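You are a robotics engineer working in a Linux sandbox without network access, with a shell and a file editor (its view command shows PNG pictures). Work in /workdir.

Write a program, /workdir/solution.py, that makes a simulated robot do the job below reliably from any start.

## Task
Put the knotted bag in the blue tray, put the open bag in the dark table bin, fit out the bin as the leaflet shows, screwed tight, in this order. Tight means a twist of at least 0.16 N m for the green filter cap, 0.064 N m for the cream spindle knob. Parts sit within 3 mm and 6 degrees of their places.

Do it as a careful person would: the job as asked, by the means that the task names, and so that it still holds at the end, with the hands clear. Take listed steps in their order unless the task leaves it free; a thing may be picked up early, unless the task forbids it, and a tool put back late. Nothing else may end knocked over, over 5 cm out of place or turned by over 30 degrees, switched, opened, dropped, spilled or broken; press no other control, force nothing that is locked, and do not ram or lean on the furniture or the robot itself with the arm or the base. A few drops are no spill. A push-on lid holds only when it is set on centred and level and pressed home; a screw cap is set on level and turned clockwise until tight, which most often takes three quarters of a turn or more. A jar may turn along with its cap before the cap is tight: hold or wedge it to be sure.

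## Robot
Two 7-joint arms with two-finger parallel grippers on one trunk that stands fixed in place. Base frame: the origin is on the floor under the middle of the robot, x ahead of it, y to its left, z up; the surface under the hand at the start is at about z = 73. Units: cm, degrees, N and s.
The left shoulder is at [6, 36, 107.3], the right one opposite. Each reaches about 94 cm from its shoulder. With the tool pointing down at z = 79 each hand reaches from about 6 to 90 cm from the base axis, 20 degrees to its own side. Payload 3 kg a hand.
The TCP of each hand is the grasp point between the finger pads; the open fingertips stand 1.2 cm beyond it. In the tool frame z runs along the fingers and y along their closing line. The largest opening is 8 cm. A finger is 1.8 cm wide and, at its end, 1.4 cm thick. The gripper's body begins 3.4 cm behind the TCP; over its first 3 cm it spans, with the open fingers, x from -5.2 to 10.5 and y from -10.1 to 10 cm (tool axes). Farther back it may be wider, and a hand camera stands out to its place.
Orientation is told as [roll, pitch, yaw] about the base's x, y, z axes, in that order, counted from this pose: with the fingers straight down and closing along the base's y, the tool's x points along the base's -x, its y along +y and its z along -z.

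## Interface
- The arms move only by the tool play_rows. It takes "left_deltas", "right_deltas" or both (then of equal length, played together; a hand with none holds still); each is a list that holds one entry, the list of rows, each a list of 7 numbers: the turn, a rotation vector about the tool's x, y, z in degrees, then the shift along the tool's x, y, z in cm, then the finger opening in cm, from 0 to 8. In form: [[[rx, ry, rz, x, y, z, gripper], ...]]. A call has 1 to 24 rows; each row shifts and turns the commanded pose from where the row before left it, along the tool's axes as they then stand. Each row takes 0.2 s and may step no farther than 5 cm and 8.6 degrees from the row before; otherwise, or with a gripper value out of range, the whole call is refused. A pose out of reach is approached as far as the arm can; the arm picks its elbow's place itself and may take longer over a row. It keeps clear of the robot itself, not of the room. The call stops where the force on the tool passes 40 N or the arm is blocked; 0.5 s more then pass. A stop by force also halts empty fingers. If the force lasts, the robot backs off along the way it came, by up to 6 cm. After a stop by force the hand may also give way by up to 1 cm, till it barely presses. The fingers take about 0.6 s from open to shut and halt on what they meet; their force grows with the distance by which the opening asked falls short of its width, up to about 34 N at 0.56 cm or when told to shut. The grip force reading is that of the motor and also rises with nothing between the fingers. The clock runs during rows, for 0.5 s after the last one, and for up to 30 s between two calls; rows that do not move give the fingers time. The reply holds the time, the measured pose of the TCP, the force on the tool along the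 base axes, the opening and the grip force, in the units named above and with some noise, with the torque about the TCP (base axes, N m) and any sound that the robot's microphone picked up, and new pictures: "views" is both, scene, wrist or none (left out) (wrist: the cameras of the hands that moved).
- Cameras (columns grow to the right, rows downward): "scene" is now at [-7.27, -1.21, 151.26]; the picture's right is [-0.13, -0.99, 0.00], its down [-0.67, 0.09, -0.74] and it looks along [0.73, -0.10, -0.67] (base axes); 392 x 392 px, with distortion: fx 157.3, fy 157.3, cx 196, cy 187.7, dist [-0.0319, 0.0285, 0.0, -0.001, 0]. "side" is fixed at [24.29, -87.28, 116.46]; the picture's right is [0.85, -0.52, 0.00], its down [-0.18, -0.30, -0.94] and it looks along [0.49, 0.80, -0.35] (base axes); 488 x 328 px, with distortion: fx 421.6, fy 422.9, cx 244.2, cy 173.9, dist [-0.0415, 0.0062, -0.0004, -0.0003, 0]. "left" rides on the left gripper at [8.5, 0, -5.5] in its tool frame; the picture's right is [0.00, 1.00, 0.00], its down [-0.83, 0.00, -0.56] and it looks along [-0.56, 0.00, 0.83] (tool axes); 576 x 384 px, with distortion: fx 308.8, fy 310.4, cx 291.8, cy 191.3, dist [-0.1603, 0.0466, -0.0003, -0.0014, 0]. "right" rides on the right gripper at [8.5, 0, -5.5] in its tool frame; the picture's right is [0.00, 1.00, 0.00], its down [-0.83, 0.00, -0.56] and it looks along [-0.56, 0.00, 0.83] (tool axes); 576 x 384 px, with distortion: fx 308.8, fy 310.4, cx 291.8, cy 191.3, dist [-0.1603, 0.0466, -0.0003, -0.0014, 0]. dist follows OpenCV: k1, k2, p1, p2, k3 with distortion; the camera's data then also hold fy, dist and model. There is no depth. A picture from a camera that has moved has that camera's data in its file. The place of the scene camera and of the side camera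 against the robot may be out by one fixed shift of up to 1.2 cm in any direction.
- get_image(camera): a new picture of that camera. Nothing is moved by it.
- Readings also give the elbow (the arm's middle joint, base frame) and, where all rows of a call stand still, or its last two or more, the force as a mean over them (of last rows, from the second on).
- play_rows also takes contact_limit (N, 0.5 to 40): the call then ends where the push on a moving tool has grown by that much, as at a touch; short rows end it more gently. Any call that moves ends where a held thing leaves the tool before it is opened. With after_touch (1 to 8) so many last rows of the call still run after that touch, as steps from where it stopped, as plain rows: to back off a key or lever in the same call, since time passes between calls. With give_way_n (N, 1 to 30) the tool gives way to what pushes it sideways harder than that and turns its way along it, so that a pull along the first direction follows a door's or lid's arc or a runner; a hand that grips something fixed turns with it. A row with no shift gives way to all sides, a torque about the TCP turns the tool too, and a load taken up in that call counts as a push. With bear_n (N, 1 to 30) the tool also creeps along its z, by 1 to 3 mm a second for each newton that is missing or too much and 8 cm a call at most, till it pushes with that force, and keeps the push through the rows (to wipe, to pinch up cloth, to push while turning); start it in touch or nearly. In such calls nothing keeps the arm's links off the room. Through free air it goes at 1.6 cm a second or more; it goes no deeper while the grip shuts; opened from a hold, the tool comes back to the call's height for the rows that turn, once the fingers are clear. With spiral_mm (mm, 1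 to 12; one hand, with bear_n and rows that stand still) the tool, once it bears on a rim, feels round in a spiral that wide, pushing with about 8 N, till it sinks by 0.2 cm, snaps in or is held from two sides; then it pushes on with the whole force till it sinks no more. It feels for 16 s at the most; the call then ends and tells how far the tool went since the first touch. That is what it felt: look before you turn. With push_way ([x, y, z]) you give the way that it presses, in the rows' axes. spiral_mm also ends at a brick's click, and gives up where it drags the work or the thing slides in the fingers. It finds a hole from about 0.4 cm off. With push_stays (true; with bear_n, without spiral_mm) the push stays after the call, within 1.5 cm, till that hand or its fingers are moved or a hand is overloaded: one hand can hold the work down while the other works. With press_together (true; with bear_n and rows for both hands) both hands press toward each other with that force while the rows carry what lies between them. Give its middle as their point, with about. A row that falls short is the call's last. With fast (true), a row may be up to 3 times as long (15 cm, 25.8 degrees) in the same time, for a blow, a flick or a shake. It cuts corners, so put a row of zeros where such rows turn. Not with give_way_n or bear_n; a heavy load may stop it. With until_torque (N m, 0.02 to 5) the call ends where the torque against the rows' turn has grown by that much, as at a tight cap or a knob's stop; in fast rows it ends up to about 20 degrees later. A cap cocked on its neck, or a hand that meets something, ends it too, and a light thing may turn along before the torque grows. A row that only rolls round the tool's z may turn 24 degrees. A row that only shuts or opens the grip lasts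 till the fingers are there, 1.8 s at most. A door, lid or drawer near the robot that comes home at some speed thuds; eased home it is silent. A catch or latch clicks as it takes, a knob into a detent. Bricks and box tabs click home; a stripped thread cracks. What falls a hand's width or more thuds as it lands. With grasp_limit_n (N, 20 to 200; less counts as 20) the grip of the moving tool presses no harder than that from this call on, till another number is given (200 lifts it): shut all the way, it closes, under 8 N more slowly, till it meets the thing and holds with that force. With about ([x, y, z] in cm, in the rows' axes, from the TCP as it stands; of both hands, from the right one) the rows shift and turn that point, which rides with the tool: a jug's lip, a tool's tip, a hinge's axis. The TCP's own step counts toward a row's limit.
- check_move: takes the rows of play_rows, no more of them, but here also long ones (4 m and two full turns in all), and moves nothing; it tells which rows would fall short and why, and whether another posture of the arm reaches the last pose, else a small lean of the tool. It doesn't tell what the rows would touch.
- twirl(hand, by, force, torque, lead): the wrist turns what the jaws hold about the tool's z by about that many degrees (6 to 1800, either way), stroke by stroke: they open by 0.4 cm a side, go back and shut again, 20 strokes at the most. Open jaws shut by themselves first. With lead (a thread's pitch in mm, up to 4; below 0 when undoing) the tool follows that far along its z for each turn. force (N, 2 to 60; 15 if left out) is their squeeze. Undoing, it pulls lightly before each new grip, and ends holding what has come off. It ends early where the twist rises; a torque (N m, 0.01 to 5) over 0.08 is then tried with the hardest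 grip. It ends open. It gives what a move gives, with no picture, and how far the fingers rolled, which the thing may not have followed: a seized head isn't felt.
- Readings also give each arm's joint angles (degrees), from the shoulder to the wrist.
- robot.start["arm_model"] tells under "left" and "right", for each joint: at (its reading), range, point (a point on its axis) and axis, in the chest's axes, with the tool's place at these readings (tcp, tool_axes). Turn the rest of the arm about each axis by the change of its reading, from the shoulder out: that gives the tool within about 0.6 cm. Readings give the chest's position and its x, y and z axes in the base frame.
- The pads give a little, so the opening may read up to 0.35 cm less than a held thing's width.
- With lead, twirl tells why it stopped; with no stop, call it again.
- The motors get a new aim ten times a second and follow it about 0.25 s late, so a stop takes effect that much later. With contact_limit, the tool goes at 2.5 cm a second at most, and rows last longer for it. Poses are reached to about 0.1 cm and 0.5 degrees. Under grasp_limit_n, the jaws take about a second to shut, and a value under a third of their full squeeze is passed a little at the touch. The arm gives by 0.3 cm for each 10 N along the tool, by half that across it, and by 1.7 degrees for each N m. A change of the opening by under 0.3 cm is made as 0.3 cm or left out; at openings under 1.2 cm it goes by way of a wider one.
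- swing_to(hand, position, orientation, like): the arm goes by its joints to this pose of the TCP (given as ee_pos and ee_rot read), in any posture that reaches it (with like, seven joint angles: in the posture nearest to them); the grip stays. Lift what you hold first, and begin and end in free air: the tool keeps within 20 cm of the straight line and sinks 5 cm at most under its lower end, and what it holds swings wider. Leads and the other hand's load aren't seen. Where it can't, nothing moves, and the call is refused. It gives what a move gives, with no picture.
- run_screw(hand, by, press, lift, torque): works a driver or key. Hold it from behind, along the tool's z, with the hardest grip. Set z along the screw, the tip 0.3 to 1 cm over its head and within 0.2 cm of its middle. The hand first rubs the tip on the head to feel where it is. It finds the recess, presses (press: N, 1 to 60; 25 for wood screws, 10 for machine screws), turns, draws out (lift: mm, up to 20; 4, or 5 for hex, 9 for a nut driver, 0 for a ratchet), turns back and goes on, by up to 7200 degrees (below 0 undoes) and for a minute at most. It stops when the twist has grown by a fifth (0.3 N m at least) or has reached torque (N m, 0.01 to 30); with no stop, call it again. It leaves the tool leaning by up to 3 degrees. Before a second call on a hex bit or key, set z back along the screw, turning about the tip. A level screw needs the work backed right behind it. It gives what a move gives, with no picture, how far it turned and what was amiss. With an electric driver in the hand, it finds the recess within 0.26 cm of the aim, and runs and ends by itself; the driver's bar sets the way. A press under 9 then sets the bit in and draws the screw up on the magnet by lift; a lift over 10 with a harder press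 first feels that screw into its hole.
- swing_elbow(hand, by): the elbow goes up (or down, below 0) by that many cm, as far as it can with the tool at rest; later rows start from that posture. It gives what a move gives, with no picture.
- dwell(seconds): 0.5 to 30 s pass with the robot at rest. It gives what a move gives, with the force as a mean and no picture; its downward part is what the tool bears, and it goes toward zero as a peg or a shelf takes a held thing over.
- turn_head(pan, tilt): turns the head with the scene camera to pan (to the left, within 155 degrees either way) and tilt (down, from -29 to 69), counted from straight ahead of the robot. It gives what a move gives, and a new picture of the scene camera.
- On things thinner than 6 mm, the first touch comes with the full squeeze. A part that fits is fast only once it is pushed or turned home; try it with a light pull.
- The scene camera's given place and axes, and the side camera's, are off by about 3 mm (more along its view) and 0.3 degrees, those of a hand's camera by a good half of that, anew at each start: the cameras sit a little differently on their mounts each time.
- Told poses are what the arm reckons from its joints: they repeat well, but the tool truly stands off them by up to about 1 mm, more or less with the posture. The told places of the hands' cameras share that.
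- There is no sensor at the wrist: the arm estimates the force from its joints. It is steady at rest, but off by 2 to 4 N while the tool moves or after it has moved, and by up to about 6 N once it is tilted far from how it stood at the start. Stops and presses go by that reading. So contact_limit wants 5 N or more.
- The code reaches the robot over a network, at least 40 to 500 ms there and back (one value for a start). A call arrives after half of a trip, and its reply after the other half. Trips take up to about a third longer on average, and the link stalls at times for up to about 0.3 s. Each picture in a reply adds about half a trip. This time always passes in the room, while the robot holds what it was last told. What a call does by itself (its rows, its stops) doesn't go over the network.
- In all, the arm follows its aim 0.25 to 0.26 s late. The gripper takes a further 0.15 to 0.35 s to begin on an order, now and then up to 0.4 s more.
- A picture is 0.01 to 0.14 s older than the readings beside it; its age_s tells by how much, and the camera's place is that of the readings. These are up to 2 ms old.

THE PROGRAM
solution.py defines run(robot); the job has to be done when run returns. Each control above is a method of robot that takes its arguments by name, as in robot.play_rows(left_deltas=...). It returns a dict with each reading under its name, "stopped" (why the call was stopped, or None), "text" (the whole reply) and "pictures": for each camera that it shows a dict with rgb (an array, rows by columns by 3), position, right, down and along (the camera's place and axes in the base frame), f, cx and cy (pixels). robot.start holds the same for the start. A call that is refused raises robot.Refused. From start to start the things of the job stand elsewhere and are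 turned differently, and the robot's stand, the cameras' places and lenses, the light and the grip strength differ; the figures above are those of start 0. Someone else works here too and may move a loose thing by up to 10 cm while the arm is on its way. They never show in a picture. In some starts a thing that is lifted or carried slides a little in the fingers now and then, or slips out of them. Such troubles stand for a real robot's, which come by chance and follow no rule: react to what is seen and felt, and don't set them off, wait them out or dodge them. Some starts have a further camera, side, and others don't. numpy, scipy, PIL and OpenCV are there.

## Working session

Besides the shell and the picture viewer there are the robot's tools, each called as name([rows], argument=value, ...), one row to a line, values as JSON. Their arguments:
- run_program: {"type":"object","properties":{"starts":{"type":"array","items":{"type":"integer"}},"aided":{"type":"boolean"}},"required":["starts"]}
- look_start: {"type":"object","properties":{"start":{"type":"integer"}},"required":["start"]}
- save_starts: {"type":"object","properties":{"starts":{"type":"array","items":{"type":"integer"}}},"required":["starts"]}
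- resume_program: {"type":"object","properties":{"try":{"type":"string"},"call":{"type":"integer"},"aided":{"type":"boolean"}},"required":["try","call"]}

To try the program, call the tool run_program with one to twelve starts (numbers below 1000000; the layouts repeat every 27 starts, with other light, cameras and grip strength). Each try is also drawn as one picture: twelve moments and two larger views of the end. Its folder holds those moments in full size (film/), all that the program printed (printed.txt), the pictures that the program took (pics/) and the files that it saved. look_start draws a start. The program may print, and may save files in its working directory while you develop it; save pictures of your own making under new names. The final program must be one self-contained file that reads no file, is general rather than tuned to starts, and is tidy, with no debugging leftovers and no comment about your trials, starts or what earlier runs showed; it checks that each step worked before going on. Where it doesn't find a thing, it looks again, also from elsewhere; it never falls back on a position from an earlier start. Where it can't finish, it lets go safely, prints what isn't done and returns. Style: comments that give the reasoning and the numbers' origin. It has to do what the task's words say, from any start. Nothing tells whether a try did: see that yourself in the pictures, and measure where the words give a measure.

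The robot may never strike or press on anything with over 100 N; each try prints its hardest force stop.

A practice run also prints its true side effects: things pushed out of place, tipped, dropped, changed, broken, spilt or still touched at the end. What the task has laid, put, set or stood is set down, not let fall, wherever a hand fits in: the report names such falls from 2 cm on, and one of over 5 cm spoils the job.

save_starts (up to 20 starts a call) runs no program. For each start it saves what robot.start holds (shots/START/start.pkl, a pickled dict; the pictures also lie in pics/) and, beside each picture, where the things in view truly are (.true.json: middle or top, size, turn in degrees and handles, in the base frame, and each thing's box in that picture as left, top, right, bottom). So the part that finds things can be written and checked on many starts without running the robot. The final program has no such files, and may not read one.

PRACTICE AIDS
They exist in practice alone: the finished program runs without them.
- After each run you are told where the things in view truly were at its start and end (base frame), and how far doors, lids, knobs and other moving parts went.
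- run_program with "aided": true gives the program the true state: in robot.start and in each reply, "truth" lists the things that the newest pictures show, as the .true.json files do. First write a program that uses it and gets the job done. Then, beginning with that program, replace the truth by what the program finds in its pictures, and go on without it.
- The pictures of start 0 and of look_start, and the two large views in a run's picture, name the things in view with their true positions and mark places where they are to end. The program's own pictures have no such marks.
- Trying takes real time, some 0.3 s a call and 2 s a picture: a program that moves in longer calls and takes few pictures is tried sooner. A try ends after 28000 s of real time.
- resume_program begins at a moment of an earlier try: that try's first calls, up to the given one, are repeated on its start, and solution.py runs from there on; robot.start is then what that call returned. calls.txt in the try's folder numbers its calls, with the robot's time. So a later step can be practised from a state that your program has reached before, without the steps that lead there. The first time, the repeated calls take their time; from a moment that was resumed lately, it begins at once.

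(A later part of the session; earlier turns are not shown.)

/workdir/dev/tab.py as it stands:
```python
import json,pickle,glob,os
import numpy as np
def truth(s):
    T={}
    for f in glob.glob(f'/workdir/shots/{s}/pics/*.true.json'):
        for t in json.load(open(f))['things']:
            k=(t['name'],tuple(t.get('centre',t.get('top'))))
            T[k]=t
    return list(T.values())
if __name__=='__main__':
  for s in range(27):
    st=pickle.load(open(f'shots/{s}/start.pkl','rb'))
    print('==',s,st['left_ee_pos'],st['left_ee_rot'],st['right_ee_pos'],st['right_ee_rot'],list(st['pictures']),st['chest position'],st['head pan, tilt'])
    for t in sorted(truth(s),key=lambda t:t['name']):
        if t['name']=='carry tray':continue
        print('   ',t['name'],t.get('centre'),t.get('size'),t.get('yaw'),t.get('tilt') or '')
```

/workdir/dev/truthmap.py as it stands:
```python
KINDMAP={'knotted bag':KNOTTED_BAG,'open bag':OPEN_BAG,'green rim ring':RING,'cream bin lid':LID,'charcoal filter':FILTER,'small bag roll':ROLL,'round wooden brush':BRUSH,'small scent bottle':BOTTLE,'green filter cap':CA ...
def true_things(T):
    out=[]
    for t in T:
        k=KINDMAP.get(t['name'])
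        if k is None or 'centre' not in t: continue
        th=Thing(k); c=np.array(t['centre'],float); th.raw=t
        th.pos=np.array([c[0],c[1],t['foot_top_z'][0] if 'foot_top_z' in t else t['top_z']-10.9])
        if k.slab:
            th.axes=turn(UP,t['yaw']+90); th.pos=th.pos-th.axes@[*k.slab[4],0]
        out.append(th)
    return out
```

```bash
cd /workdir && cat src/30_vision.py
```

```text
# -------------------------------------------------------------------- seeing

class View:
    """One picture of a hand camera, with the hand's pose at that moment."""

    def __init__(self, picture, arm):
        left, _, right = np.linalg.svd(np.array([picture["right"], picture["down"], picture["along"]], float))
        self.axes = (left @ right).T
        self.eye = arm.pos + arm.axes @ arm.mount
        self.focal = np.array([picture["f"], picture.get("fy", picture["f"])])
        self.centre = np.array([picture["cx"], picture["cy"]])
        self.dist = np.asarray(picture.get("dist", np.zeros(5)), float)
        self.tool_pos, self.tool_axes, self.width = arm.pos, arm.axes, arm.width
        self.image = cv2.GaussianBlur(np.asarray(picture["rgb"], np.float32), (0, 0), 0.7)
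        self.size = np.array(self.image.shape[1::-1])
        self.board_hue = arm.board_hue
        self._likeness = {}

    def project(self, points):
        local = (points - self.eye) @ self.axes
        depth = np.maximum(local[..., 2], 1e-2)
        x, y = local[..., 0] / depth, local[..., 1] / depth
        r2 = np.minimum(x * x + y * y, 3.0)     # beyond the picture's corners the lens model means nothing
        k1, k2, p1, p2, k3 = self.dist
        radial = 1 + r2 * (k1 + r2 * (k2 + r2 * k3))
        bent = np.stack([x * radial + 2 * p1 * x * y + p2 * (r2 + 2 * x * x),
                         y * radial + p1 * (r2 + 2 * y * y) + 2 * p2 * x * y], axis=-1)
        return bent * self.focal + self.centre

    def in_frame(self, pixels):
        return ((pixels > 3) & (pixels < self.size - 4)).all(axis=-1)

    def behind_fingers(self, points):
        local, eye = (points - self.tool_pos) @ self.tool_axes, (self.eye - self.tool_pos) @ self.tool_axes
        hidden = np.zeros(points.shape[:-1], bool)
        for x in (-0.9, -0.3, 0.3, 0.9):        # cuts through the 1.8 cm wide fingers
            share = (eye[0] - x) / np.maximum(eye[0] - local[..., 0], 1e-3)
            out = np.abs(eye[1] + share * (local[..., 1] - eye[1])) - self.width / 2
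            z = eye[2] + share * (local[..., 2] - eye[2])
            hidden |= (share < 1.02) & (z < 1.1) & (out > -0.15) & (out < 1.6 + np.clip(-0.4 - z, 0, 1.3))
        return hidden

    def shows(self, points, blockers):
        """Which of the points are in the picture and hidden neither by a finger nor by a blocker."""
        visible = self.in_frame(self.project(points)) & ~self.behind_fingers(points)
        for thing in blockers:
            local = (points[visible] - thing.pos) @ thing.axes
            visible[visible] = ~thing.kind.hides(local, (self.eye - thing.pos) @ thing.axes, swell=0.08)
        return visible

    def sample(self, image, pixels):
        pixels = pixels.astype(np.float32)
        return cv2.remap(image, pixels[..., 0], pixels[..., 1], cv2.INTER_LINEAR, borderMode=cv2.BORDER_REPLICATE)

    def tones(self):
        """Log brightness and the two log colour ratios, each less that of the board around there."""
        logs = np.log(cv2.GaussianBlur(self.image, (0, 0), 0.8) + 6.0)
        hues = np.float32(logs[..., 1:2] - logs[..., ::2] - self.board_hue)
        brightness, board = logs.mean(axis=2), np.float32(np.abs(hues).max(axis=2) < 0.02) + 1e-3
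        level = cv2.GaussianBlur(board * brightness, (0, 0), 30) / cv2.GaussianBlur(board, (0, 0), 30)
        return np.dstack([brightness - level, hues])

    def likeness(self, colour):
        """For each pixel, 1 where it has that colour, falling to 0 outside the colour's ranges."""
        if colour not in self._likeness:
            low, high = np.array(COLOURS[colour], np.float32).T
            excess = np.maximum(np.maximum(low - self.tones, self.tones - high), 0) / np.float32([0.08, 0.02, 0.03])
            self._likeness[colour] = np.exp(-0.5 * (excess ** 2).sum(axis=2))
        return self._likeness[colour]

    def colour_match(self, kind, feet, axes, blockers=()):
        """For each of many places of a thing: how well its colours show there, less how much of
        them shows just around it; and the share of it that is in view."""
        points, normals, areas, colours = kind.paint
        points = feet[:, None] + points @ axes.T
        # Pale and straw faces are much like the board, so they count for little.
        weights = areas * np.where(np.isin(colours, ("pale", "straw")), 0.1, 1.0)
        weights = weights * np.maximum((unit(self.eye - points) * (normals @ axes.T)).sum(axis=2) - 0.1, 0)
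        if len(feet) == 1:
            weights[0, kind.hides(kind.paint[0], (self.eye - feet[0]) @ axes)] = 0
        seen, pixels = weights * self.shows(points, blockers), self.project(points)
        match = np.zeros_like(seen)
        for colour in set(colours):
            match[:, colours == colour] = self.sample(self.likeness(colour), pixels[:, colours == colour])
        score = (match * seen).sum(axis=1) / (seen.sum(axis=1) + 1e-6)

        points, before, after = kind.surround
        points = feet[:, None] + points @ axes.T
        sight = self.eye - points
        around = (sight * (before @ axes.T)).sum(axis=2) * (sight * (after @ axes.T)).sum(axis=2) < 0
        spill = self.sample(self.likeness(kind.colour), self.project(points))
        score -= 0.6 * (spill * around).sum(axis=1) / (around.sum(axis=1) + 1e-6)
        return score, seen.sum(axis=1) / (weights.sum(axis=1) + 1e-6)

    def likely_places(self, kind, axes, foot_z):
        """The places on the table where the colours suggest such a thing, as (score, foot)."""
        step = 1.0 if kind.radius > 3 else 0.5
        x, y = np.meshgrid(np.arange(*WORK_X, step), np.arange(*WORK_Y, step))
        feet = np.dstack([x, y, np.full_like(x, foot_z)])
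        own = kind.paint[0][kind.paint[3] == kind.colour]
        trial = sum(self.sample(self.likeness(kind.colour), self.project(feet + axes @ point))
                    for point in own[::len(own) // 5]) > 1.5
        scores = np.zeros(x.shape)
        if trial.any():
            score, share = self.colour_match(kind, feet[trial], axes)
            scores[trial] = score * np.minimum(share / 0.6, 1)
        peaks = (scores == maximum_filter(scores, int(2 * kind.radius / step) | 1)) & (scores > 0.3)
        return list(zip(scores[peaks], feet[peaks]))

    def edge_profiles(self, points, directions, reach):
        """Pixels and normals of model edges, and the picture's contrast across each, in half pixels."""
        pixels = self.project(points)
        along = unit(self.project(points + 0.01 * directions) - pixels)
        normals = along[:, ::-1] * [-1, 1]
        across = pixels[:, None] + np.arange(-reach - 0.5, reach + 0.6, 0.5)[:, None] * normals[:, None]
        colours = sum(self.sample(self.image, across + k * along[:, None]) for k in (-1.2, 0, 1.2)) / 3
        return pixels, normals, np.linalg.norm(colours[:, 2:] - colours[:, :-2], axis=2)


SHIFT_X, SHIFT_Y, SHIFT_Z, TURN_X, TURN_Y, TURN_Z = np.diag([1.0, 1.0, 1.0] + [np.pi / 180] * 3)


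def fit_edges(views, edges_of, pos, axes, freedom, sweep=2):
    """Move a model (pos, axes) until its edges lie on those of the pictures.

    edges_of(view, pos, axes) gives the edges that show. Each row of freedom is a way in which the
    model may be off, as shift and turn, by about the most to be expected. The first sweep of
    them are tried all through on a grid, then all are refined by least squares.
    Returns the pose and the share of the model's edges that were found.
    """
    freedom = np.array(freedom)
    total, found = np.zeros(len(freedom)), 0.0
    for reach, span in ((None, 1.0), (None, 0.25), (3, 0), (2, 0), (2, 0)):
        slopes, profiles = [], []
        for view in views:
            points, directions = edges_of(view, pos, axes)
            if len(points) < 4:
                continue
            pixels, normals, profile = view.edge_profiles(points, directions, reach or 40)
            nudged = points + 0.01 * (freedom[:, None, :3] + np.cross(freedom[:, None, 3:], points - pos))
            slopes.append(100 * ((view.project(nudged) - pixels) * normals).sum(axis=2).T)
            profiles.append(profile)
        if sum(map(len, slopes)) < 15:
            return pos, axes, 0.0
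        slopes, profiles = np.vstack(slopes), np.vstack(profiles)
        rows, middle = np.arange(len(slopes)), profiles.shape[1] // 2
        if reach is None:
            counts = np.clip(span * np.abs(slopes[:, :sweep]).mean(axis=0), 2, 20 if sweep < 3 else 9).astype(int)
            grid = np.array(list(itertools.product(*(np.linspace(-span, span, 2 * n + 1) for n in counts))))
            strength = profiles / (profiles + 8.0)      # so that a few glaring edges don't outvote the rest
            mesh = np.linalg.norm(span * np.abs(slopes[:, :sweep]).mean(axis=0) / counts)
            strength = maximum_filter(strength, (1, int(2 * mesh) | 1))     # lest the grid step over an edge
            index = np.clip(np.rint(2 * grid @ slopes[:, :sweep].T).astype(int) + middle, 0, 2 * middle)
            step = np.zeros(len(freedom))
            step[:sweep] = grid[(strength[rows, index].mean(axis=1) - 0.01 * (grid ** 2).sum(axis=1)).argmax()]
        else:
            peak = np.clip(profiles.argmax(axis=1), 1, 2 * middle - 1)
            before, top, after = (profiles[rows, peak + k] for k in (-1, 0, 1))
            clear = (top >= before) & (top >= after) & (top > 2.5)
            offset = (peak - middle + clear * 0.5 * (after - before) / np.maximum(2 * top - before - after, 1e-6)) / 2
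            step = np.zeros(len(freedom))
            for _ in range(6):
                miss = offset - slopes @ step
                weights = clear * top / (top + 4.0) / (1 + (miss / (0.4 * reach)) ** 2) ** 2
                step = np.linalg.solve(slopes.T @ (slopes * weights[:, None]) + 4 * np.eye(len(step)),
                                       slopes.T @ (weights * offset) - 4 * total * (np.arange(len(step)) >= sweep))
            found = np.mean(clear & (np.abs(miss) < 1.0))
        total += step
        move = step @ freedom
        pos, axes = pos + move[:3], Rotation.from_rotvec(move[3:]).as_matrix() @ axes
    return pos, axes, found


def edges_of_kind(kind, blockers):
    """An edges_of for fit_edges: the edges of that kind of thing which neither it nor a blocker hides."""
    def edges_of(view, pos, axes):
        eye = (view.eye - pos) @ axes
        points, directions = kind.edges(eye)
        keep = ~kind.hides(points, eye)
        points, directions = pos + points[keep] @ axes.T, directions[keep] @ axes.T
        keep = view.shows(points, blockers)
        return points[keep], directions[keep]
    return edges_of


def edges_of_fingertips(view, pos, axes):
    """The edges of the fingertips' faces toward the camera: black pad, white finger behind it."""
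    points, directions = [], []
    lines = (((0.93, -0.45), (0.93, 0.8)), ((1.42, -0.45), (1.42, 0.8)), ((0.15, 0.91), (1.3, 0.91)),
             ((0.15, -0.55), (0.8, -0.55)))
    for side, (a, b) in itertools.product((-1, 1), lines):
        a, b = (np.array([0.9, side * (view.width / 2 + y), z]) for y, z in (a, b))
        points.append(np.linspace(a, b, 12))
        directions.append(np.tile(unit(b - a), (12, 1)))
    return pos + np.vstack(points) @ axes.T, np.vstack(directions) @ axes.T


def calibrate_camera(arm):
    """Learn how the camera sits on the hand, from the fingertips, and how it renders the board."""
    view = arm.look()
    freedom = [np.r_[view.axes[:, k] * most, 0, 0, 0] for k, most in enumerate((0.5, 0.5, 0.8))]
    seems, _, found = fit_edges([view], edges_of_fingertips, arm.pos, arm.axes, freedom, sweep=3)
    arm.mount = arm.mount + (arm.pos - seems) @ arm.axes
    # The board's is the commonest colour in the middle of the table.
    middle = np.array([(x, y, BOARD_Z) for x in np.arange(60, 89, 1.5) for y in np.arange(-36, 37, 1.5)])
    hues = view.sample(view.tones, view.project(middle[view.shows(middle, ())])[None])[0, :, 1:]
    alike = np.abs(hues[:, None] - hues).max(axis=2) < 0.025
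    arm.board_hue = arm.board_hue + np.median(hues[alike[alike.sum(axis=1).argmax()]], axis=0)
    return found
```

```bash
cd /workdir && cat src/40_scene.py src/50_plan.py
```

```text
# ------------------------------------------------------------ what is where

class Scene:
    """All things of the job, and the ways to find them in pictures."""

    def __init__(self):
        self.bin, self.tray = Thing(BIN), Thing(TRAY)
        self.knotted_bag = Thing(KNOTTED_BAG, self.tray, (0, 0, 0.4))
        self.open_bag = Thing(OPEN_BAG, self.bin, (0, 0, 1.6))
        self.ring = Thing(RING, self.bin, (0, 0, 13.8))
        self.lid = Thing(LID, self.ring, (0, 0, 1.5))
        # In the order of the task and the leaflet.
        self.parts = [self.knotted_bag, self.open_bag, self.ring, self.lid,
                      Thing(FILTER, self.lid, (0, 0, 2.6)), Thing(CAP, self.lid, (0, 0, 3.0)),
                      *(Thing(ROLL, self.bin, (*spindle, 1.7)) for spindle in SPINDLES[::-1]),
                      *(Thing(KNOB, self.bin, (*spindle, 8.4)) for spindle in SPINDLES[::-1]),
                      Thing(BRUSH, self.bin, (*BRUSH_SOCKET, 1.6)), Thing(BOTTLE, self.bin, (*BOTTLE_SOCKET, 1.6))]
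        # In the order of search: the large ones first, since they hide and resemble the small ones.
        self.things = [self.bin, self.tray, *sorted(self.parts, key=lambda part: -part.kind.radius * part.kind.height)]

    def besides(self, *left_out):
        """The things whose place is known, but for these."""
        return [thing for thing in self.things if thing.pos is not None and thing not in left_out]

    def move(self, thing, pos, axes):
        """Give a thing a new pose, and take along what rests on it."""
        for rider in self.besides(thing):
            if rider.rests_on is thing:
                self.move(rider, pos + axes @ ((rider.pos - thing.pos) @ thing.axes), axes @ thing.axes.T @ rider.axes)
        thing.pos, thing.axes = pos, axes

    def colour_score(self, thing, views, pos, axes):
        """How well the thing's colours show at that pose, and how much of it is in view."""
        scores, shares = np.hstack([view.colour_match(thing.kind, pos[None], axes, self.besides(thing))
                                    for view in views])
        return scores @ shares / (shares.sum() + 1e-6), shares.max()

    def fit(self, thing, views, pos, axes, within, height=0.0, tilt=0.0):
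        """The best pose near this one, as (merit, pos, axes); a merit over 0 means that the thing is there."""
        freedom = [within * SHIFT_X, within * SHIFT_Y]
        if thing.kind.slab or abs(axes[2, 2]) < 0.7:
            freedom.append(6 * within * TURN_Z)
        sweep = len(freedom)
        freedom += [height * SHIFT_Z] * (height > 0) + [tilt * TURN_X, tilt * TURN_Y] * (tilt > 0)
        pos, axes, found = fit_edges(views, edges_of_kind(thing.kind, self.besides(thing)), pos, axes, freedom, sweep)
        colour, _ = self.colour_score(thing, views, pos, axes)
        # Bags are creased, so few of their edges lie where the model has them.
        found += 0.25 * (thing.kind in (KNOTTED_BAG, OPEN_BAG))
        return min(colour + found - 1.0, 3 * (colour - 0.45), 3 * (found - 0.3)), pos, axes

    def follow(self, thing, views, within=1.0, **freedom):
        """Pin a thing down near where it was. False if it isn't there."""
        merit, pos, axes = self.fit(thing, views, thing.pos, thing.axes, within, **freedom)
        if merit > 0:
            self.move(thing, pos, axes)
        return merit > 0

    def search(self, thing, views, fallen=False):
        """Look for a thing all over the table, standing or else fallen over. False if it isn't seen."""
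        kind = thing.kind
        if fallen:
            rests = [(turn(UP, yaw) @ turn((0, 1, 0), 90), kind.radius) for yaw in range(0, 360, 15)]
            rests = rests * (kind.height > 0.6 * kind.radius) + [(turn((0, 1, 0), 180), kind.height)]
        else:
            yaws = {BIN: range(-60, 61, 15), TRAY: range(-45, 45, 15)}.get(kind, [0])
            rests = [(turn(UP, yaw), 0.0) for yaw in yaws]
        guesses = [(score, foot, axes) for axes, height in rests for view in views
                   for score, foot in view.likely_places(kind, axes, BOARD_Z + height)]
        others = [other for other in self.besides(thing) if other.base is not thing]
        guesses = [(self.colour_score(thing, views, foot, axes)[0], foot, axes)
                   for _, foot, axes in sorted(guesses, key=lambda guess: -guess[0])[:150]
                   if gaps(foot + axes[:, 2] * [1, 1, 0] * kind.height / 2, others) > 0.5 * kind.radius]
        fits = [self.fit(thing, views, foot, axes, 0.7 + 0.15 * kind.radius)
                for score, foot, axes in sorted(guesses, key=lambda guess: -guess[0])[:4] if score > 0.3]
        merit, pos, axes = max(fits, key=lambda fit: fit[0], default=(0, None, None))
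        if merit > 0:
            self.move(thing, pos, axes)
            thing.rests_on = None
        return merit > 0

    def find_in_bin(self, bag, views):
        """See whether the bag stands in the bin's drum."""
        bag.rests_on = self.bin
        pos = self.bin.at(0, 0, 1.6)
        top = pos + UP * (bag.kind.height - 1.0)
        if not any(view.sample(view.likeness("green"), view.project(top[None, None])) > 0.5
                   for view in views if view.shows(top[None], ())):
            bag.rests_on = None
            return False
        bag.pos, bag.axes = pos, np.eye(3)
        return True


# ------------------------------------------------------------------ planning

YAW_STEP = 5.0


def fingertip_drop(pitch):
    """How far the lowest corner of a fingertip lies under the TCP."""
    return 0.95 * np.cos(np.radians(pitch)) + 0.9 * abs(np.sin(np.radians(pitch)))


def grip_pose(kind, foot, axis, yaw, pitch, side=0):
    """The tool's pose for gripping a standing part; side tells which wall a wall grip takes."""
    axes = swing(UP, axis) @ tool_axes(yaw, pitch)
    return foot + (kind.grip + fingertip_drop(pitch)) * axis + side * kind.grip_radius * axes[..., 1], axes


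def risk(arm, pos, axes, opening, things, touched):
    """For each of many poses: 0 where the arm has plenty of room and reach, 1 or more where it has
    hardly any, infinite where it won't do. The fingers may meet the touched things."""
    spare = arm.spare_reach(pos, axes)
    risks, reached = np.full(spare.shape, np.inf), spare >= 0
    pos, axes = pos[reached], axes[reached]
    fingers, body = (pos[:, None] + points @ axes.transpose(0, 2, 1) for points in hand_points(round(opening, 1)))
    margins = np.array([0.2 + 0.7 * spare[reached],
                        1.5 * (gaps(fingers, [thing for thing in things if thing not in touched]).min(axis=1) - 0.1),
                        gaps(body, things, board=True).min(axis=1) - 0.3,
                        gaps(arm.links(pos, axes), things, board=True).min(axis=1) - LINK_RADIUS - 0.3])
    risks[reached] = np.where(margins < 0, np.inf, np.exp(-np.abs(margins) / 0.5)).sum(axis=0)
    return risks


def yaws_of(arm):
    return np.arange(-170.0, 171.0, YAW_STEP) - 60.0 * arm.outward


def seat_risks(scene, arm, part, pitch, side=0):
    """The risk, for each yaw, of holding the part in its seat and opening the jaws there."""
    # The fingers reach into the drum or pass closely over what lies under the part.
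    touched = [thing for thing in scene.besides(part)
               if thing is part.host or thing.pos[2] + thing.kind.height < part.home[2] + part.kind.grip]
    poses = grip_pose(part.kind, part.home, UP, yaws_of(arm), pitch, side)
    return risk(arm, *poses, part.kind.widths[1] + 0.8, scene.besides(part), touched)


def longest_stroke(arm, risks):
    """The first and the last yaw of the longest clockwise turn that stays well in the clear."""
    runs = [[yaw for yaw, _ in run] for clear, run in itertools.groupby(zip(yaws_of(arm), risks), lambda x: x[1] < 0.5)
            if clear]
    run = max(runs, key=len, default=[0.0])
    middle, half = np.mean(run), min(np.ptp(run) / 2, 70.0)
    return middle + half, middle - half


Grip = collections.namedtuple("Grip", "cost arm pitch side opening pick_yaw put_yaw")


def plan_grip(scene, arm, part):
    """The best way for this arm to take a standing part and set it in its seat, or None.

    The parts are round, so the yaw may differ between taking and setting; the pitch may not.
    """
    kind, yaws, grips = part.kind, yaws_of(arm), []
    turning = 0.0006 * np.abs(yaws[:, None] - yaws) + 0.0003 * np.abs(yaws[:, None] - arm.angles(arm.axes)[0])
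    for pitch, side in itertools.product(range(-40, 31, 5), (-1, 1) if kind.grip_radius else (0,)):
        put = seat_risks(scene, arm, part, pitch, side)
        if kind in TIGHT:
            first, last = longest_stroke(arm, put)
            put = np.where(np.abs(yaws - first + 1) < YAW_STEP / 2, 40.0 / (first - last + 1e-3), np.inf)
        if put.min() > 3:
            continue
        for spare in (2.6, 1.2):
            opening = kind.widths[1] + spare
            pick = risk(arm, *grip_pose(kind, part.pos, part.axes[:, 2], yaws, pitch, side),
                        opening, scene.besides(), [part, part.rests_on, part.base])
            costs = pick[:, None] + put + turning + 0.006 * abs(pitch) + 0.1 * (2.6 - spare)
            i, j = np.unravel_index(costs.argmin(), costs.shape)
            if np.isfinite(costs[i, j]):
                grips.append(Grip(costs[i, j], arm, pitch, side, opening, yaws[i], yaws[j]))
    return min(grips, key=lambda grip: grip.cost, default=None)


def plan_drag(scene, arm, lid):
    """Where to press on the lid (from its foot), the way to draw it, and the tool's axes; or None."""
    toward, lengths, drags = unit((arm.shoulder - lid.pos) * [1, 1, 0]), np.arange(0.0, 6.1, 1.5), []
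    for veer, pitch in itertools.product((-40, -20, 0, 20, 40), range(-35, 31, 5)):
        way = turn(UP, veer) @ toward
        track = lid.pos + lengths[:, None] * way
        space = gaps(track, scene.besides(lid))
        track = track[np.minimum.accumulate(space) >= min(lid.kind.radius + 0.2, space[0])]
        # The tips' lowest edge presses 5.2 cm from the middle: over the lid's foot, lest it tip.
        axes = tool_axes(yaws_of(arm), pitch)
        spots, worst = 5.2 * way + 1.3 * UP - axes @ [-0.9 * np.sign(pitch), 0, 0.95], 0.0
        for length, foot in zip(lengths, track):
            worst = np.maximum(worst, risk(arm, foot + spots, axes, 0.0, scene.besides(), [lid]))
            best = worst.argmin()
            if length and np.isfinite(worst[best]):
                cost = worst[best] + 0.006 * abs(pitch) - 0.15 * length * (way @ toward)
                drags.append((cost, spots[best], length * way, axes[best]))
    return min(drags, key=lambda drag: drag[0])[1:] if drags else None


def crossing_height(scene, arm, goal, margin=2.0):
    """The least height of the TCP at which hand, load and forearm pass over everything to the goal."""
    own = np.vstack(hand_points(round(arm.opening, 1)))
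    if arm.held is not None:
        own = np.vstack([own, arm.held_pos + arm.held.kind.hull @ swing(UP, arm.held_axis).T])
    height = -np.inf
    for pos, axes in [(arm.pos, arm.axes)] + arm.path((arm.pos, arm.axes), goal, 2.0):
        for points, size in ((pos + own @ axes.T, 0.0), (arm.links(pos, axes), LINK_RADIUS)):
            aside, above = aside_and_above(points, scene.besides(arm.held))
            height = max(height, pos[2] + size + margin - above[aside < size + margin].min())
    return height
```

```bash
cd /workdir && cat src/60_job.py; cat dev/hook.py; cat dev/lg.sh; cat dev/build.sh
```

```text
# ------------------------------------------------------------------- the job

class Job:
    def __init__(self, robot):
        self.scene = Scene()
        self.arms = [Arm(robot, "left"), Arm(robot, "right")]

    # ---- getting about

    def travel(self, arm, pos, axes):
        """Up as far as is needed, across, and down to the pose."""
        height = max(crossing_height(self.scene, arm, (pos, axes)), min(arm.pos[2], pos[2]))
        start, end = (np.array([*point[:2], max(point[2], height)]) for point in (arm.pos, pos))
        step = 3.0 if arm.held is None else 2.0
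        if start[2] > arm.pos[2] + 0.2:
            arm.move((start, arm.axes), step=step)
        arm.move((end, axes), step=step)
        if end[2] > pos[2] + 0.2:
            arm.move((pos, axes), step=1.5)

    def park(self, arm):
        place = np.array([45.0, 47.0 * arm.outward, 105.0])
        if np.linalg.norm(arm.pos - place) > 3:
            self.travel(arm, place, tool_axes(0))

    def clear_way_for(self, arm):
        for other in self.arms:
            if other is not arm:
                self.park(other)

    # ---- finding things

    def lookouts(self):
        """Bring both cameras to one place after another high over the board."""
        for x, aside, z, pitch in ((62, 22, 116, 15), (68, 33, 112, 8), (56, 16, 108, 5), (52, 42, 112, 10)):
            middle = 0.0 if self.scene.bin.pos is None else np.clip(self.scene.bin.pos[1] - 5.5, -12, 12)
            # The hand that has farther to go inward waits for the other to make room.
            for arm in sorted(self.arms, key=lambda arm: (arm.pos[1] - middle) * arm.outward):
                axes = tool_axes(0, pitch)
                if arm.held is None:
                    arm.opening = 8.0
                self.travel(arm, np.array([x, middle + aside * arm.outward, z]) - axes @ CAMERA_MOUNT, axes)
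            yield

    def survey(self, wanted, views=()):
        """Find the wanted things from above, from at least two places and more if need be."""
        scene, views, missing = self.scene, list(views), list(wanted)
        for count, _ in enumerate(self.lookouts()):
            for arm in self.arms:
                if not arm.board_hue.any():
                    calibrate_camera(arm)
                views.append(arm.look())
            if count:
                missing = [thing for thing in missing if not self.find(thing, views)]
                if not missing:
                    return
        raise Trouble("not seen: " + ", ".join(thing.name for thing in missing))

    def find(self, thing, views):
        scene = self.scene
        if thing is scene.knotted_bag and scene.bin.pos is not None and scene.find_in_bin(thing, views):
            return True
        return scene.search(thing, views)

    def find_again(self, thing, views):
        """A thing isn't where it was: look for it in these views, else from above."""
        if not self.find(thing, views):
            self.survey([thing], views)

    def check_neighbours(self, view, *known):
        """Notice loose things that are no longer where they were."""
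        for thing in self.scene.besides(*known):
            if thing.rests_on is None:
                score, share = self.scene.colour_score(thing, [view], thing.pos, thing.axes)
                if share > 0.7 and score < 0.3:
                    self.find_again(thing, [view])

    # ---- taking a part

    def arms_for(self, part):
        """Both arms, first the one on the side of the bin where the part and its seat are."""
        on_left = part.pos[1] + part.home[1] > 2 * self.scene.bin.pos[1]
        return self.arms if on_left else self.arms[::-1]

    def choose_grip(self, part):
        return next((grip for arm in self.arms_for(part) if (grip := plan_grip(self.scene, arm, part))), None)

    def draw_nearer(self, arm, part, spot, way, axes):
        """Slide the lid toward the robot with the fingertips on its near side."""
        scene = self.scene
        self.clear_way_for(arm)
        arm.opening = 8.0
        self.travel(arm, part.pos + spot + 12.0 * UP, axes)
        views = [arm.look()]
        self.check_neighbours(views[0], part)
        if not scene.follow(part, views):
            return self.find_again(part, views)
        arm.jaws(0.0)
        self.descend(arm, part.pos + spot + 0.8 * UP, axes)
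        if not arm.feel(-1.4 * UP):
            raise Trouble(f"the fingertips do not meet the {part.name}")
        arm.shift(-6.0 * GIVE * UP)
        arm.shift(way, step=0.5)
        arm.shift((2.0 + 6.0 * GIVE) * UP)
        part.pos = part.pos + way

    def take(self, part):
        """Come down on the part, looking at it on the way, and grip it. Returns the grip."""
        scene, kind = self.scene, part.kind
        for _ in range(8):
            grip = self.choose_grip(part)
            if kind is LID and (grip is None or grip.cost > 0.6):
                arm = self.arms_for(part)[0]
                if drag := plan_drag(scene, arm, part):
                    self.draw_nearer(arm, part, *drag)
                    continue
            if grip is None:
                raise Trouble(f"no grip on the {part.name} is free and in reach")
            arm, expected = grip.arm, part.pos

            def pose(lift=0.0):
                pos, axes = grip_pose(kind, part.pos, part.axes[:, 2], grip.pick_yaw, grip.pitch, grip.side)
                return pos + lift * UP, axes

            self.clear_way_for(arm)
            arm.opening = 8.0
            self.travel(arm, *pose(max(8.0, BOARD_Z + 14.0 - pose()[0][2])))
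            views = [arm.look()]
            self.check_neighbours(views[0], part)
            there = self.see(part, views)
            if there and np.linalg.norm(part.pos - expected) < 1.0:
                arm.opening = grip.opening
                self.descend(arm, *pose(kind.height - kind.grip + 1.0))
                views.append(arm.look())
                there = self.see(part, views[1:]) and self.see(part, views)
            if not there:
                self.find_again(part, views[-1:])
            elif np.linalg.norm(part.pos - expected) < 1.0:
                break
        else:
            raise Trouble(f"the {part.name} is never where it was last seen")

        self.descend(arm, *pose())
        arm.settle(*pose(), within=0.06)
        arm.jaws(0.0, squeeze=20 if kind is KNOTTED_BAG else 200)
        if not kind.widths[0] < arm.width < kind.widths[1]:
            raise Trouble(f"the jaws closed to {arm.width:.1f} cm on the {part.name}")
        # The jaws centre the part and set it square between them.
        arm.held, part.rests_on = part, None
        arm.held_pos = (part.pos - arm.pos) @ arm.axes * [1, 0, 1] - [0, grip.side * kind.grip_radius, 0]
        arm.held_axis = unit(part.axes[:, 2] @ arm.axes * [1, 0, 1])
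        return grip

    def see(self, part, views):
        if part is self.scene.knotted_bag and part.rests_on is self.scene.bin:
            return self.scene.follow(self.scene.bin, views) and self.scene.find_in_bin(part, views[:1])
        return self.scene.follow(part, views, height=0.3 * (len(views) - 1) + 0.5 * (part.kind is RING),
                                 tilt=6.0 * (part.kind is RING))

    def descend(self, arm, pos, axes):
        if not arm.play(arm.path((arm.pos, arm.axes), (pos, axes), 0.5), contact_limit=8.0):
            raise Trouble(f"the {arm.side} hand met something on its way down")

    # ---- setting a part in its seat

    def see_held(self, arm, view):
        """See how the part lies in the fingers; it can slide and tip only along the pads."""
        part = arm.held
        foot, axis = arm.held_pose()
        x, y, z = arm.axes.T
        pivot = np.cross(y, foot - arm.pos)
        freedom = [np.r_[0.5 * x, 0, 0, 0], np.r_[0.8 * z, 0, 0, 0], np.radians(6) * np.r_[pivot, y]]
        foot, axes, found = fit_edges([view], edges_of_kind(part.kind, ()), foot, swing(UP, axis), freedom, sweep=3)
        return (foot - arm.pos) @ arm.axes, axes[:, 2] @ arm.axes, found

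    def sight_seat(self, arm, yaw):
        """Hover with the part beside and then over its seat, and pin the seat down.

        Returns how far above the seat the rim is on which the part would land if it missed.
        """
        scene, part = self.scene, arm.held
        for _ in range(3):
            aside, above = aside_and_above(part.home, [thing for thing in scene.besides(part)
                                                       if thing.base is part.host.base])
            rim = -above[aside < part.kind.radius].min()
            for back, lift in ((part.kind.radius, 5.0), (0.0, 1.0)):
                pos, axes = arm.pose_for(part.home + (rim + lift) * UP - back * tool_axes(yaw)[:, 0], yaw)
                self.travel(arm, pos, axes)
                view = arm.look()
                part.pos, axis = arm.held_pose()
                part.axes = swing(UP, axis)
                self.see_held(arm, view)
                if not scene.follow(part.host, [view], within=1.0 if back else 0.3) and back:
                    self.find_again(part.host.base, [view])
                    break
            else:
                return rim
        raise Trouble(f"the {part.host.name} is never where it was last seen")

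    def insert(self, arm, yaw, press):
        """Lower the part into its seat. Where it lands on the rim, try again a little to each side."""
        part = arm.held
        rim = self.sight_seat(arm, yaw)
        tries = [(0.0, 0.0)] + [(radius * np.cos(angle), radius * np.sin(angle)) for radius, count in ((0.1, 6), (0.2, 10))
                                for angle in np.linspace(0, 2 * np.pi, count, endpoint=False)]
        height = rim + 0.4
        for x, y in tries:
            arm.settle(*arm.pose_for(part.home + [x, y, height], yaw))
            arm.feel(-(height + 0.8) * UP)
            height = arm.held_pose()[0][2] - part.home[2]
            if height < 0.3:
                arm.feel(-1.5 * UP, limit=press, step=0.1)
                return
            arm.shift(0.3 * UP)
            height += 0.3
        raise Trouble(f"the {part.name} does not go into its seat")

    def let_go(self, arm, opening=None):
        part, arm.held = arm.held, None
        arm.jaws(opening or arm.width + 1.0)
        return part

    def leave(self, arm, part):
        """Rise from a part that has been set in its seat, and see that it is there."""
        part.pos, part.axes, part.rests_on = part.home, np.eye(3), part.host
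        arm.move((arm.pos + 4.0 * UP, arm.axes), step=1.0)
        arm.opening = 8.0
        arm.move((arm.pos + 4.0 * UP, arm.axes))
        view = arm.look()
        self.scene.fit(part, [view], part.pos, part.axes, 0.5)

    def screw(self, arm, grip):
        part, kind, yaws = arm.held, arm.held.kind, yaws_of(arm)
        part.pos, part.axes = arm.held_pose()[0], np.eye(3)
        centre = part.pos.copy()
        first, last = longest_stroke(arm, seat_risks(self.scene, arm, part, grip.pitch))
        for stroke in range(14):
            arm.shift(-0.3 * UP)
            over = 0
            while arm.angles(arm.axes)[0] > last + 2:
                pos, axes = arm.pos, arm.axes
                arm.play([(pos - 0.0025 * k * UP, turn(UP, -3 * k) @ axes) for k in range(1, 6)], until_torque=3 * TIGHT[kind])
                if arm.stopped:
                    over += 1
                    if over > 1:
                        break
            arm.shift(0.3 * UP)
            self.let_go(arm)
            if over > 1:
                return
            z = arm.pos[2]
            arm.move((np.r_[centre[:2], z], tool_axes(first, grip.pitch)))
            arm.settle(np.r_[centre[:2], z], tool_axes(first, grip.pitch))
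            arm.look()
            arm.jaws(0.0)
            arm.held = part
        self.let_go(arm)

    def fit(self, part):
        grip = self.take(part)
        arm = grip.arm
        if part is self.scene.knotted_bag:
            self.sight_seat(arm, grip.put_yaw)
            arm.feel(-3.0 * UP)
            self.let_go(arm, 6.0)
        elif part is self.scene.open_bag:
            # It hangs a little toward the pinch. The fingers widen upward, so at the end the pinch
            # goes inward to pass the rim; the film yields.
            arm.held_pos[1] *= 4.4 / OPEN_BAG.grip_radius
            self.sight_seat(arm, grip.put_yaw)
            self.descend(arm, *arm.pose_for(part.home + 4.5 * UP, grip.put_yaw))
            arm.held_pos[1] *= 3.0 / 4.4
            self.descend(arm, *arm.pose_for(part.home + 0.2 * UP, grip.put_yaw))
            self.let_go(arm)
        else:
            self.insert(arm, grip.put_yaw, 22.0 if part.kind in (RING, LID) else 10.0)
            if part.kind in TIGHT:
                self.screw(arm, grip)
            else:
                self.let_go(arm)
        self.leave(arm, part)

    def run(self):
        self.survey(self.scene.things)
        for part in self.scene.parts:
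            self.fit(part)


def run(robot):
    Job(robot).run()


# ======== development only
import pickle, time, traceback, builtins
np.set_printoptions(precision=2, suppress=True, linewidth=250)
_LOG = open('log.txt', 'w'); _REC = []; _S = {'truth': [], 'n': 0, 'clock': 0, 'last': {}}
def log(*a): builtins.print(f"[{_S['n']} {_S['clock']:.0f}s]", *a, file=_LOG, flush=True)
_NAMES = {'knotted bag':'knotted bag','open bag':'open bag','rim ring':'green rim ring','lid':'cream bin lid','filter':'charcoal filter','bag roll':'small bag roll','brush':'round wooden brush','scent bottle':'small scent bottle','filter cap':'green filter cap','spindle knob':'cream spindle knob','tray':'blue tray','bin':'dark table bin'}
def _true(thing, pos=None):
    pos = thing.pos if pos is None else pos
    c = []
    for t in _S['truth']:
        if t['name'] == _NAMES[thing.name] and 'centre' in t:
            p = np.array([*t['centre'][:2], t['foot_top_z'][0] if 'foot_top_z' in t else t.get('top_z', 0) - 10.9])
            if thing.kind.slab: p = p - turn(UP, t['yaw'] + 90) @ [*thing.kind.slab[4], 0]
            c.append((np.linalg.norm(p - pos), p, t))
    if not c: return ''
    _, p, t = min(c, key=lambda x: x[0])
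    return f"ERR {pos - p} yaw {t.get('yaw')} tilt {t.get('tilt', '')}"
class _Spy:
    def __init__(s, r): s.r = r; s.start = r.start; s.Refused = r.Refused
    def __getattr__(s, name):
        def call(**k):
            r = getattr(s.r, name)(**k); _S['n'] += 1; _S['clock'] = r.get('clock', _S['clock'])
            h = k.get('hand') or ('left' if 'left_deltas' in k else 'right'); rows = k.get(h + '_deltas', [[]])[0]
            extra = [l for l in r['text'].split('\n') if not l.startswith(('left_', 'right_', 'chest', 'head', 'clock', 'left joints', 'right joints', 'picture')) and l.strip()]
            extra = ['TOUCH' if 'changed by as much as was asked' in l and 'force' in l else l for l in extra]
            o = {a: b for a, b in k.items() if 'deltas' not in a}
            log('    .', h[0], len(rows), np.array(r[h + '_ee_pos']), np.array(r[h + '_ee_rot']), 'F', np.array(r[h + '_ft_force']), 'T', r[h + '_wrist_torque'], 'w', r[h + '_gripper_width'], *[f'{a[:7]}={b}' for a, b in o.items()], *extra)
            if r.get('truth'): _S['truth'] = r['truth']
            return r
        return call
def _wrap(owner, name, after=None, before=None):
    f = owner[name] if isinstance(owner, dict) else getattr(owner, name)
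    def g(*a, **k):
        if before: before(*a, **k)
        t0 = time.process_time(); r = f(*a, **k); _S['dt'] = time.process_time() - t0
        if after: after(r, *a, **k)
        return r
    if isinstance(owner, dict): owner[name] = g
    else: setattr(owner, name, g)
def _rec(v, a):
    sc = _S['job'].scene
    _REC.append(dict(n=_S['n'], side=a.side, pic=a.picture, pos=a.pos, axes=a.axes, width=a.width, mount=a.mount, hue=a.board_hue, truth=_S['truth'],
                     held=a.held and (a.held.name, a.held_pos.copy(), a.held_axis.copy()), step=_S.get('step'),
                     scene=[(t.name, t.pos, t.axes, t.rests_on and sc.things.index(t.rests_on)) for t in sc.things]))
_wrap(Arm, 'look', _rec)
_wrap(globals(), 'calibrate_camera', lambda r, a: log('calib', a.side, a.mount - CAMERA_MOUNT, r, a.board_hue))
_wrap(globals(), 'fit_edges', lambda r, *a, **k: _S.update(found=r[2]))
_wrap(Scene, 'fit', lambda r, s, t, v, pos, *a, **k: log('  fit', t.name, len(v), f"merit {r[0]:.2f} edges {_S['found']:.2f}", r[1], 'd', r[1] - pos, 'axis', r[2][:, 2], f"yaw {np.degrees(np.arctan2(r[2][1,0],r[2][0,0])):.1f}", _true(t, r[1])))
_wrap(Scene, 'search', lambda r, s, t, v, **k: log(' search', t.name, r, k, f"{_S['dt']:.1f}s"))
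_wrap(Job, 'choose_grip', lambda r, j, p: log(' grip', p.name, r and r.arm.side, [round(float(x), 2) for x in r or () if not isinstance(x, Arm)], f"{_S['dt']:.1f}s"))
_wrap(Job, 'see_held', lambda r, j, a, v: log('  held', a.held.name, a.held_pos, a.held_axis, '->', r, _true(a.held, a.held_pose()[0])))
_wrap(Job, 'fit', before=lambda j, p: (log('STEP', p.name), _S.update(step=j.scene.parts.index(p))))
for _n in ('survey', 'find_again', 'sight_seat', 'insert', 'screw', 'leave', 'recover', 'stand_up'):
    if hasattr(Job, _n): _wrap(Job, _n, before=lambda *a, _n=_n, **k: log(' ' + _n, *[x.name for x in a if isinstance(x, Thing)]))
_wrap(Trouble, '__init__', before=lambda s, *a: log('TROUBLE', *a))
_wrap(Job, '__init__', before=lambda j, r: _S.update(job=j))
_run = run
def run(robot):
    try:
        _run(_Spy(robot))
    except BaseException:
        log(traceback.format_exc()[-900:]); builtins.print("CRASH")
    finally:
        log('END cpu', round(time.process_time()))
        pickle.dump(dict(start={k: v for k, v in robot.start.items() if k != 'pictures'}, rec=_REC), open('views.pkl', 'wb'))
# lg.sh RUN [from-call to-call] ; with a range also the single calls
if [ -n "$2" ]; then awk -v a=$2 -v b=$3 '{n=substr($1,2)+0} n>=a&&n<=b' $1/log.txt; else grep -v '\]     \. ' $1/log.txt; fi | sed 's/np.float64//g; s/array//g; s/, /,/g; s/  */ /g; s/\[ /[/g; s/ \]/]/g; s/\([ \[,-]\)0\./\1./g' | cut -c1-${W:-200}
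#!/bin/sh
# build.sh [dev files...]
cd /workdir; cat src/*.py "$@" > solution.py; python -c "import ast;ast.parse(open('/workdir/solution.py').read())"; wc -l solution.py
```

```bash
cd /workdir && sh dev/lg.sh runs/010_start0 | tail -60 | cut -c1-170; ls runs/010_start0
```

```text
[59 121s] find_again bin
[59 121s] search bin False {} .9s
[59 121s] survey
[67 135s] fit bin 5 merit -.56 edges .14 [91.65 -56.04 73.9] d [.65 1.96 .] axis [. . 1.] yaw 47.1 ERR [18.55 -49.54 .] yaw -90.0 tilt 0
[67 135s] fit bin 5 merit -.92 edges .17 [91.51 -52.48 73.9] d [.51 1.52 .] axis [. . 1.] yaw 58.3 ERR [18.41 -45.98 .] yaw -90.0 tilt 0
[67 135s] fit bin 5 merit -.52 edges .16 [89.21 -55.91 73.9] d [-.79 1.09 .] axis [. . 1.] yaw 21.0 ERR [16.11 -49.41 .] yaw -90.0 tilt 0
[67 135s] fit bin 5 merit -.50 edges .17 [72.52 -12.5 73.9] d [-.48 .5 .] axis [. . 1.] yaw 11.0 ERR [-.58 -6. .] yaw -90.0 tilt 0
[67 135s] search bin False {} 5.9s
[71 148s] fit bin 7 merit -.75 edges .14 [91.52 -52.49 73.9] d [.52 1.51 .] axis [. . 1.] yaw 57.7 ERR [18.42 -45.99 .] yaw -90.0 tilt 0
[71 148s] fit bin 7 merit -.50 edges .14 [91.64 -56.03 73.9] d [.64 1.97 .] axis [. . 1.] yaw 47.1 ERR [18.54 -49.53 .] yaw -90.0 tilt 0
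[71 148s] fit bin 7 merit -.56 edges .11 [89.26 -56. 73.9] d [-.74 1. .] axis [. . 1.] yaw 20.8 ERR [16.16 -49.5 .] yaw -90.0 tilt 0
[71 148s] fit bin 7 merit -.57 edges .11 [89.27 -56.01 73.9] d [.27 -.01 .] axis [. . 1.] yaw 24.5 ERR [16.17 -49.51 .] yaw -90.0 tilt 0
[71 148s] search bin False {} 7.3s
[75 162s] fit bin 9 merit -.52 edges .17 [72.52 -12.47 73.9] d [-.48 .53 .] axis [. . 1.] yaw 11.0 
[75 162s] fit bin 9 merit -.52 edges .13 [92.44 -57.89 73.9] d [1.44 .11 .] axis [. . 1.] yaw 45.3 
[75 162s] fit bin 9 merit -.62 edges .09 [98.62 -55.94 73.9] d [1.62 1.06 .] axis [. . 1.] yaw -60.0 
[75 162s] fit bin 9 merit -.60 edges .14 [91.76 -52.64 73.9] d [.76 1.36 .] axis [. . 1.] yaw 68.9 
[75 162s] search bin False {} 12.3s
[75 162s] TROUBLE not seen: bin
[75 162s] Traceback (most recent call last):
 File "solution.py",line 1238,in run
 _run(_Spy(robot))
 ~~~~^^^^^^^^^^^^^
 File "solution.py",line 1176,in run
 Job(robot).run()
 ~~~~~~~~~~~~~~^^
 File "solution.py",line 1172,in run
 self.fit(part)
 ~~~~~~~~^^^^^^
 File "solution.py",line 1213,in g
 t0 = time.process_time(); r = f(*a,**k); _S['dt'] = time.process_time() - t0
 ~^^^^^^^^^
 File "solution.py",line 1162,in fit
 self.insert(arm,grip.put_yaw,22.0 if part.kind in (RING,LID) else 10.0)
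 ~~~~~~~~~~~^^^^^^^^^^^^^^^^^^^^^^^^^^^^^^^^^^^^^^^^^^^^^^^^^^^^^^^^^^^^^^^
 File "solution.py",line 1213,in g
 t0 = time.process_time(); r = f(*a,**k); _S['dt'] = time.process_time() - t0
 ~^^^^^^^^^
 File "solution.py",line 1089,in insert
 rim = self.sight_seat(arm,yaw)
 File "solution.py",line 1213,in g
 t0 = time.process_time(); r = f(*a,**k); _S['dt'] = time.process_time() - t0
 ~^^^^^^^^^
 File "solution.py",line 1080,in sight_seat
 self.find_again(part.host.base,[view])
 ~~~~~~~~~~~~~~~^^^^^^^^^^^^^^^^^^^^^^^^
 File "solution.py",line 1213,in g
 t0 = time.process_time(); r = f(*a,**k); _S['dt'] = time.process_time() - t0
 ~^^^^^^^^^
 File "solution.py",line 954,in find_again
 self.survey([thing],views)
 ~~~~~~~~~~~^^^^^^^^^^^^^^^^
 File "solution.py",line 1213,in g
 t0 = time.process_time(); r = f(*a,**k); _S['dt'] = time.process_time() - t0
 ~^^^^^^^^^
 File "solution.py",line 943,in survey
 raise Trouble("not seen: " + ",".join(thing.name for thing in missing))
<run_path>.Trouble: not seen: bin

[75 162s] END cpu 49
calls.txt
film
film.png
log.txt
pics
printed.txt
solution.py
views.pkl
```

```bash
cd /workdir && cat dev/lib.py dev/t9.py dev/t5.py
```

```text
import os; os.environ['OPENBLAS_NUM_THREADS']='1'
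import sys,glob,pickle,json; sys.path.insert(0,'/workdir/dev')
for _f in sorted(glob.glob('/workdir/src/*.py')): exec(compile(open(_f).read(),_f,'exec'))
from tab import truth
exec(open('/workdir/dev/truthmap.py').read())
class FakeRobot:
    def __init__(s,st): s.start=st
def calib(pic,arm):
    arm.mount=CAMERA_MOUNT; v=View(pic,arm)
    fr=[np.r_[v.axes[:,i]*k,0,0,0] for i,k in((0,.5),(1,.5),(2,.8))]
    p,_,q=fit_edges([v],edges_of_fingertips,arm.pos,arm.axes,fr,3)
    arm.mount=CAMERA_MOUNT+(arm.pos-p)@arm.axes; return q
def draw(v,P,centre=None,half=None,size=300,g=.8,txt=''):
    uv=v.project(P) if len(P) else np.zeros((0,2))
    c=(uv.max(0)+uv.min(0))/2 if centre is None else centre; half=half or max(14,np.ptp(uv,axis=0).max()*.62); sc=size/2/half
    M=np.array([[-sc,0,size/2+sc*c[0]],[0,-sc,size/2+sc*c[1]]])
    im=cv2.warpAffine(v.image,M,(size,size),flags=cv2.INTER_CUBIC); im=(255*(np.clip(im,0,255)/255.)**g).astype(np.uint8)
    for u in uv@M[:,:2].T+M[:,2]: cv2.circle(im,(int(round(u[0])),int(round(u[1]))),1,(255,0,0),-1)
    cv2.putText(im,txt,(2,12),0,.4,(255,255,0))
    return im
def save(f,ims,cols):
    ims=list(ims)
    while len(ims)%cols: ims.append(np.zeros_like(ims[0]))
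    cv2.imwrite(f,np.vstack([np.hstack(ims[i:i+cols]) for i in range(0,len(ims),cols)])[:,:,::-1])
np.set_printoptions(precision=2,suppress=True,linewidth=200)
def load_survey(s,run='008'):
    d=pickle.load(open(f'/workdir/runs/{run}_start{s}/views.pkl','rb')); R=FakeRobot(d['start'])
    arms={h:Arm(R,h) for h in('left','right')}; views=[]; T={}
    for r in d['rec']:
        for t in r['truth']: T[(t['name'],tuple(t.get('centre',t.get('top'))))]=t
    for i,r in enumerate(d['rec']):
        a=arms[r['side']]; a.pos,a.axes,a.width=r['pos'],r['axes'],r['width']
        if i<2: calib(r['pic'],a)
        else: views.append(View(r['pic'],a))
    return views,true_things(T.values()),arms
def sethue(views,arms):
    G=np.array([(x,y,BOARD_Z) for x in np.arange(60,89,1.) for y in np.arange(-36,37,1.)])
    for v0,v1 in((views[0],views[2]),(views[1],views[3])):
        h=v0.sample(v0.tones,v0.project(G[v0.shows(G,[])])[None])[0][:,1:]
        n=(np.abs(h[:,None]-h[None,::5]).max(2)<.02).sum(1); c=h[n.argmax()]; c=np.median(h[np.abs(h-c).max(1)<.03],axis=0)
        del v0.tones; v0.board_hue=v1.board_hue=c
class Rec:
    def __init__(s,run):
        d=pickle.load(open(f'/workdir/runs/{run}/views.pkl','rb')); s.R=FakeRobot(d['start']); s.rec=d['rec']
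    def __iter__(s): return (s.get(r) for r in s.rec)
    def at(s,n): return s.get([r for r in s.rec if r['n']==n][0])
    def get(s,r):
        a=Arm(s.R,r['side']); a.pos,a.axes,a.width,a.mount,a.board_hue=r['pos'],r['axes'],r['width'],r['mount'],r['hue']
        sc=Scene()
        for t,(n,p,ax,on) in zip(sc.things,r['scene']): assert t.name==n; t.pos,t.axes,t.rests_on=p,ax,None if on is None else sc.things[on]
        part=None if r['step'] is None else sc.parts[r['step']]
        if r['held']:
            a.held,a.held_pos,a.held_axis=part,*r['held'][1:]; part.pos,ax=a.held_pose(); part.axes=swing(UP,ax)
        return r,a,sc,part,View(r['pic'],a)
from lib import *
import time
R=Rec('009_start0'); ims=[]
for n in (13,21):
    r,a,sc,part,v=R.at(n); t=time.time()
    print(sc.fit(sc.bin,[v],sc.bin.pos,sc.bin.axes,1.)[:2],sc.colour_score(sc.bin,[v],sc.bin.pos,sc.bin.axes),time.time()-t)
    P=np.vstack([edges_of_kind(t.kind,sc.besides(t))(v,t.pos,t.axes)[0] for t in sc.things]); ims.append(draw(v,P,(288,192),290,760))
save('../v/a.png',ims,2)
from lib import *
import time,sys
from multiprocessing import Pool
def one(s):
    views,things,arms=load_survey(s); sethue(views,arms); out=f'{s}: '
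    if len(sys.argv)>2: views=views[:2]
    sc=Scene(); t0=time.time(); of=sc.fit; M=[]
    def fit(*a,**k):
        r=of(*a,**k); M.append(r[0]); return r
    sc.fit=fit
    for t in sc.things:
        M.clear()
        ok=sc.find_in_bin(t,views) if t is sc.knotted_bag else sc.search(t,views)
        e=min(np.linalg.norm((t.pos-u.pos)[:2]) for u in things if u.kind is t.kind) if ok else -1
        out+=f'{t.name[-4:]} {e:.2f}/{max(M,default=0):.2f}{"!!!" if not 0<=e<.8 else ""} '
    return out+f'{time.time()-t0:.0f}s'
print('\n'.join(Pool(2).map(one,eval(sys.argv[1]))))
```

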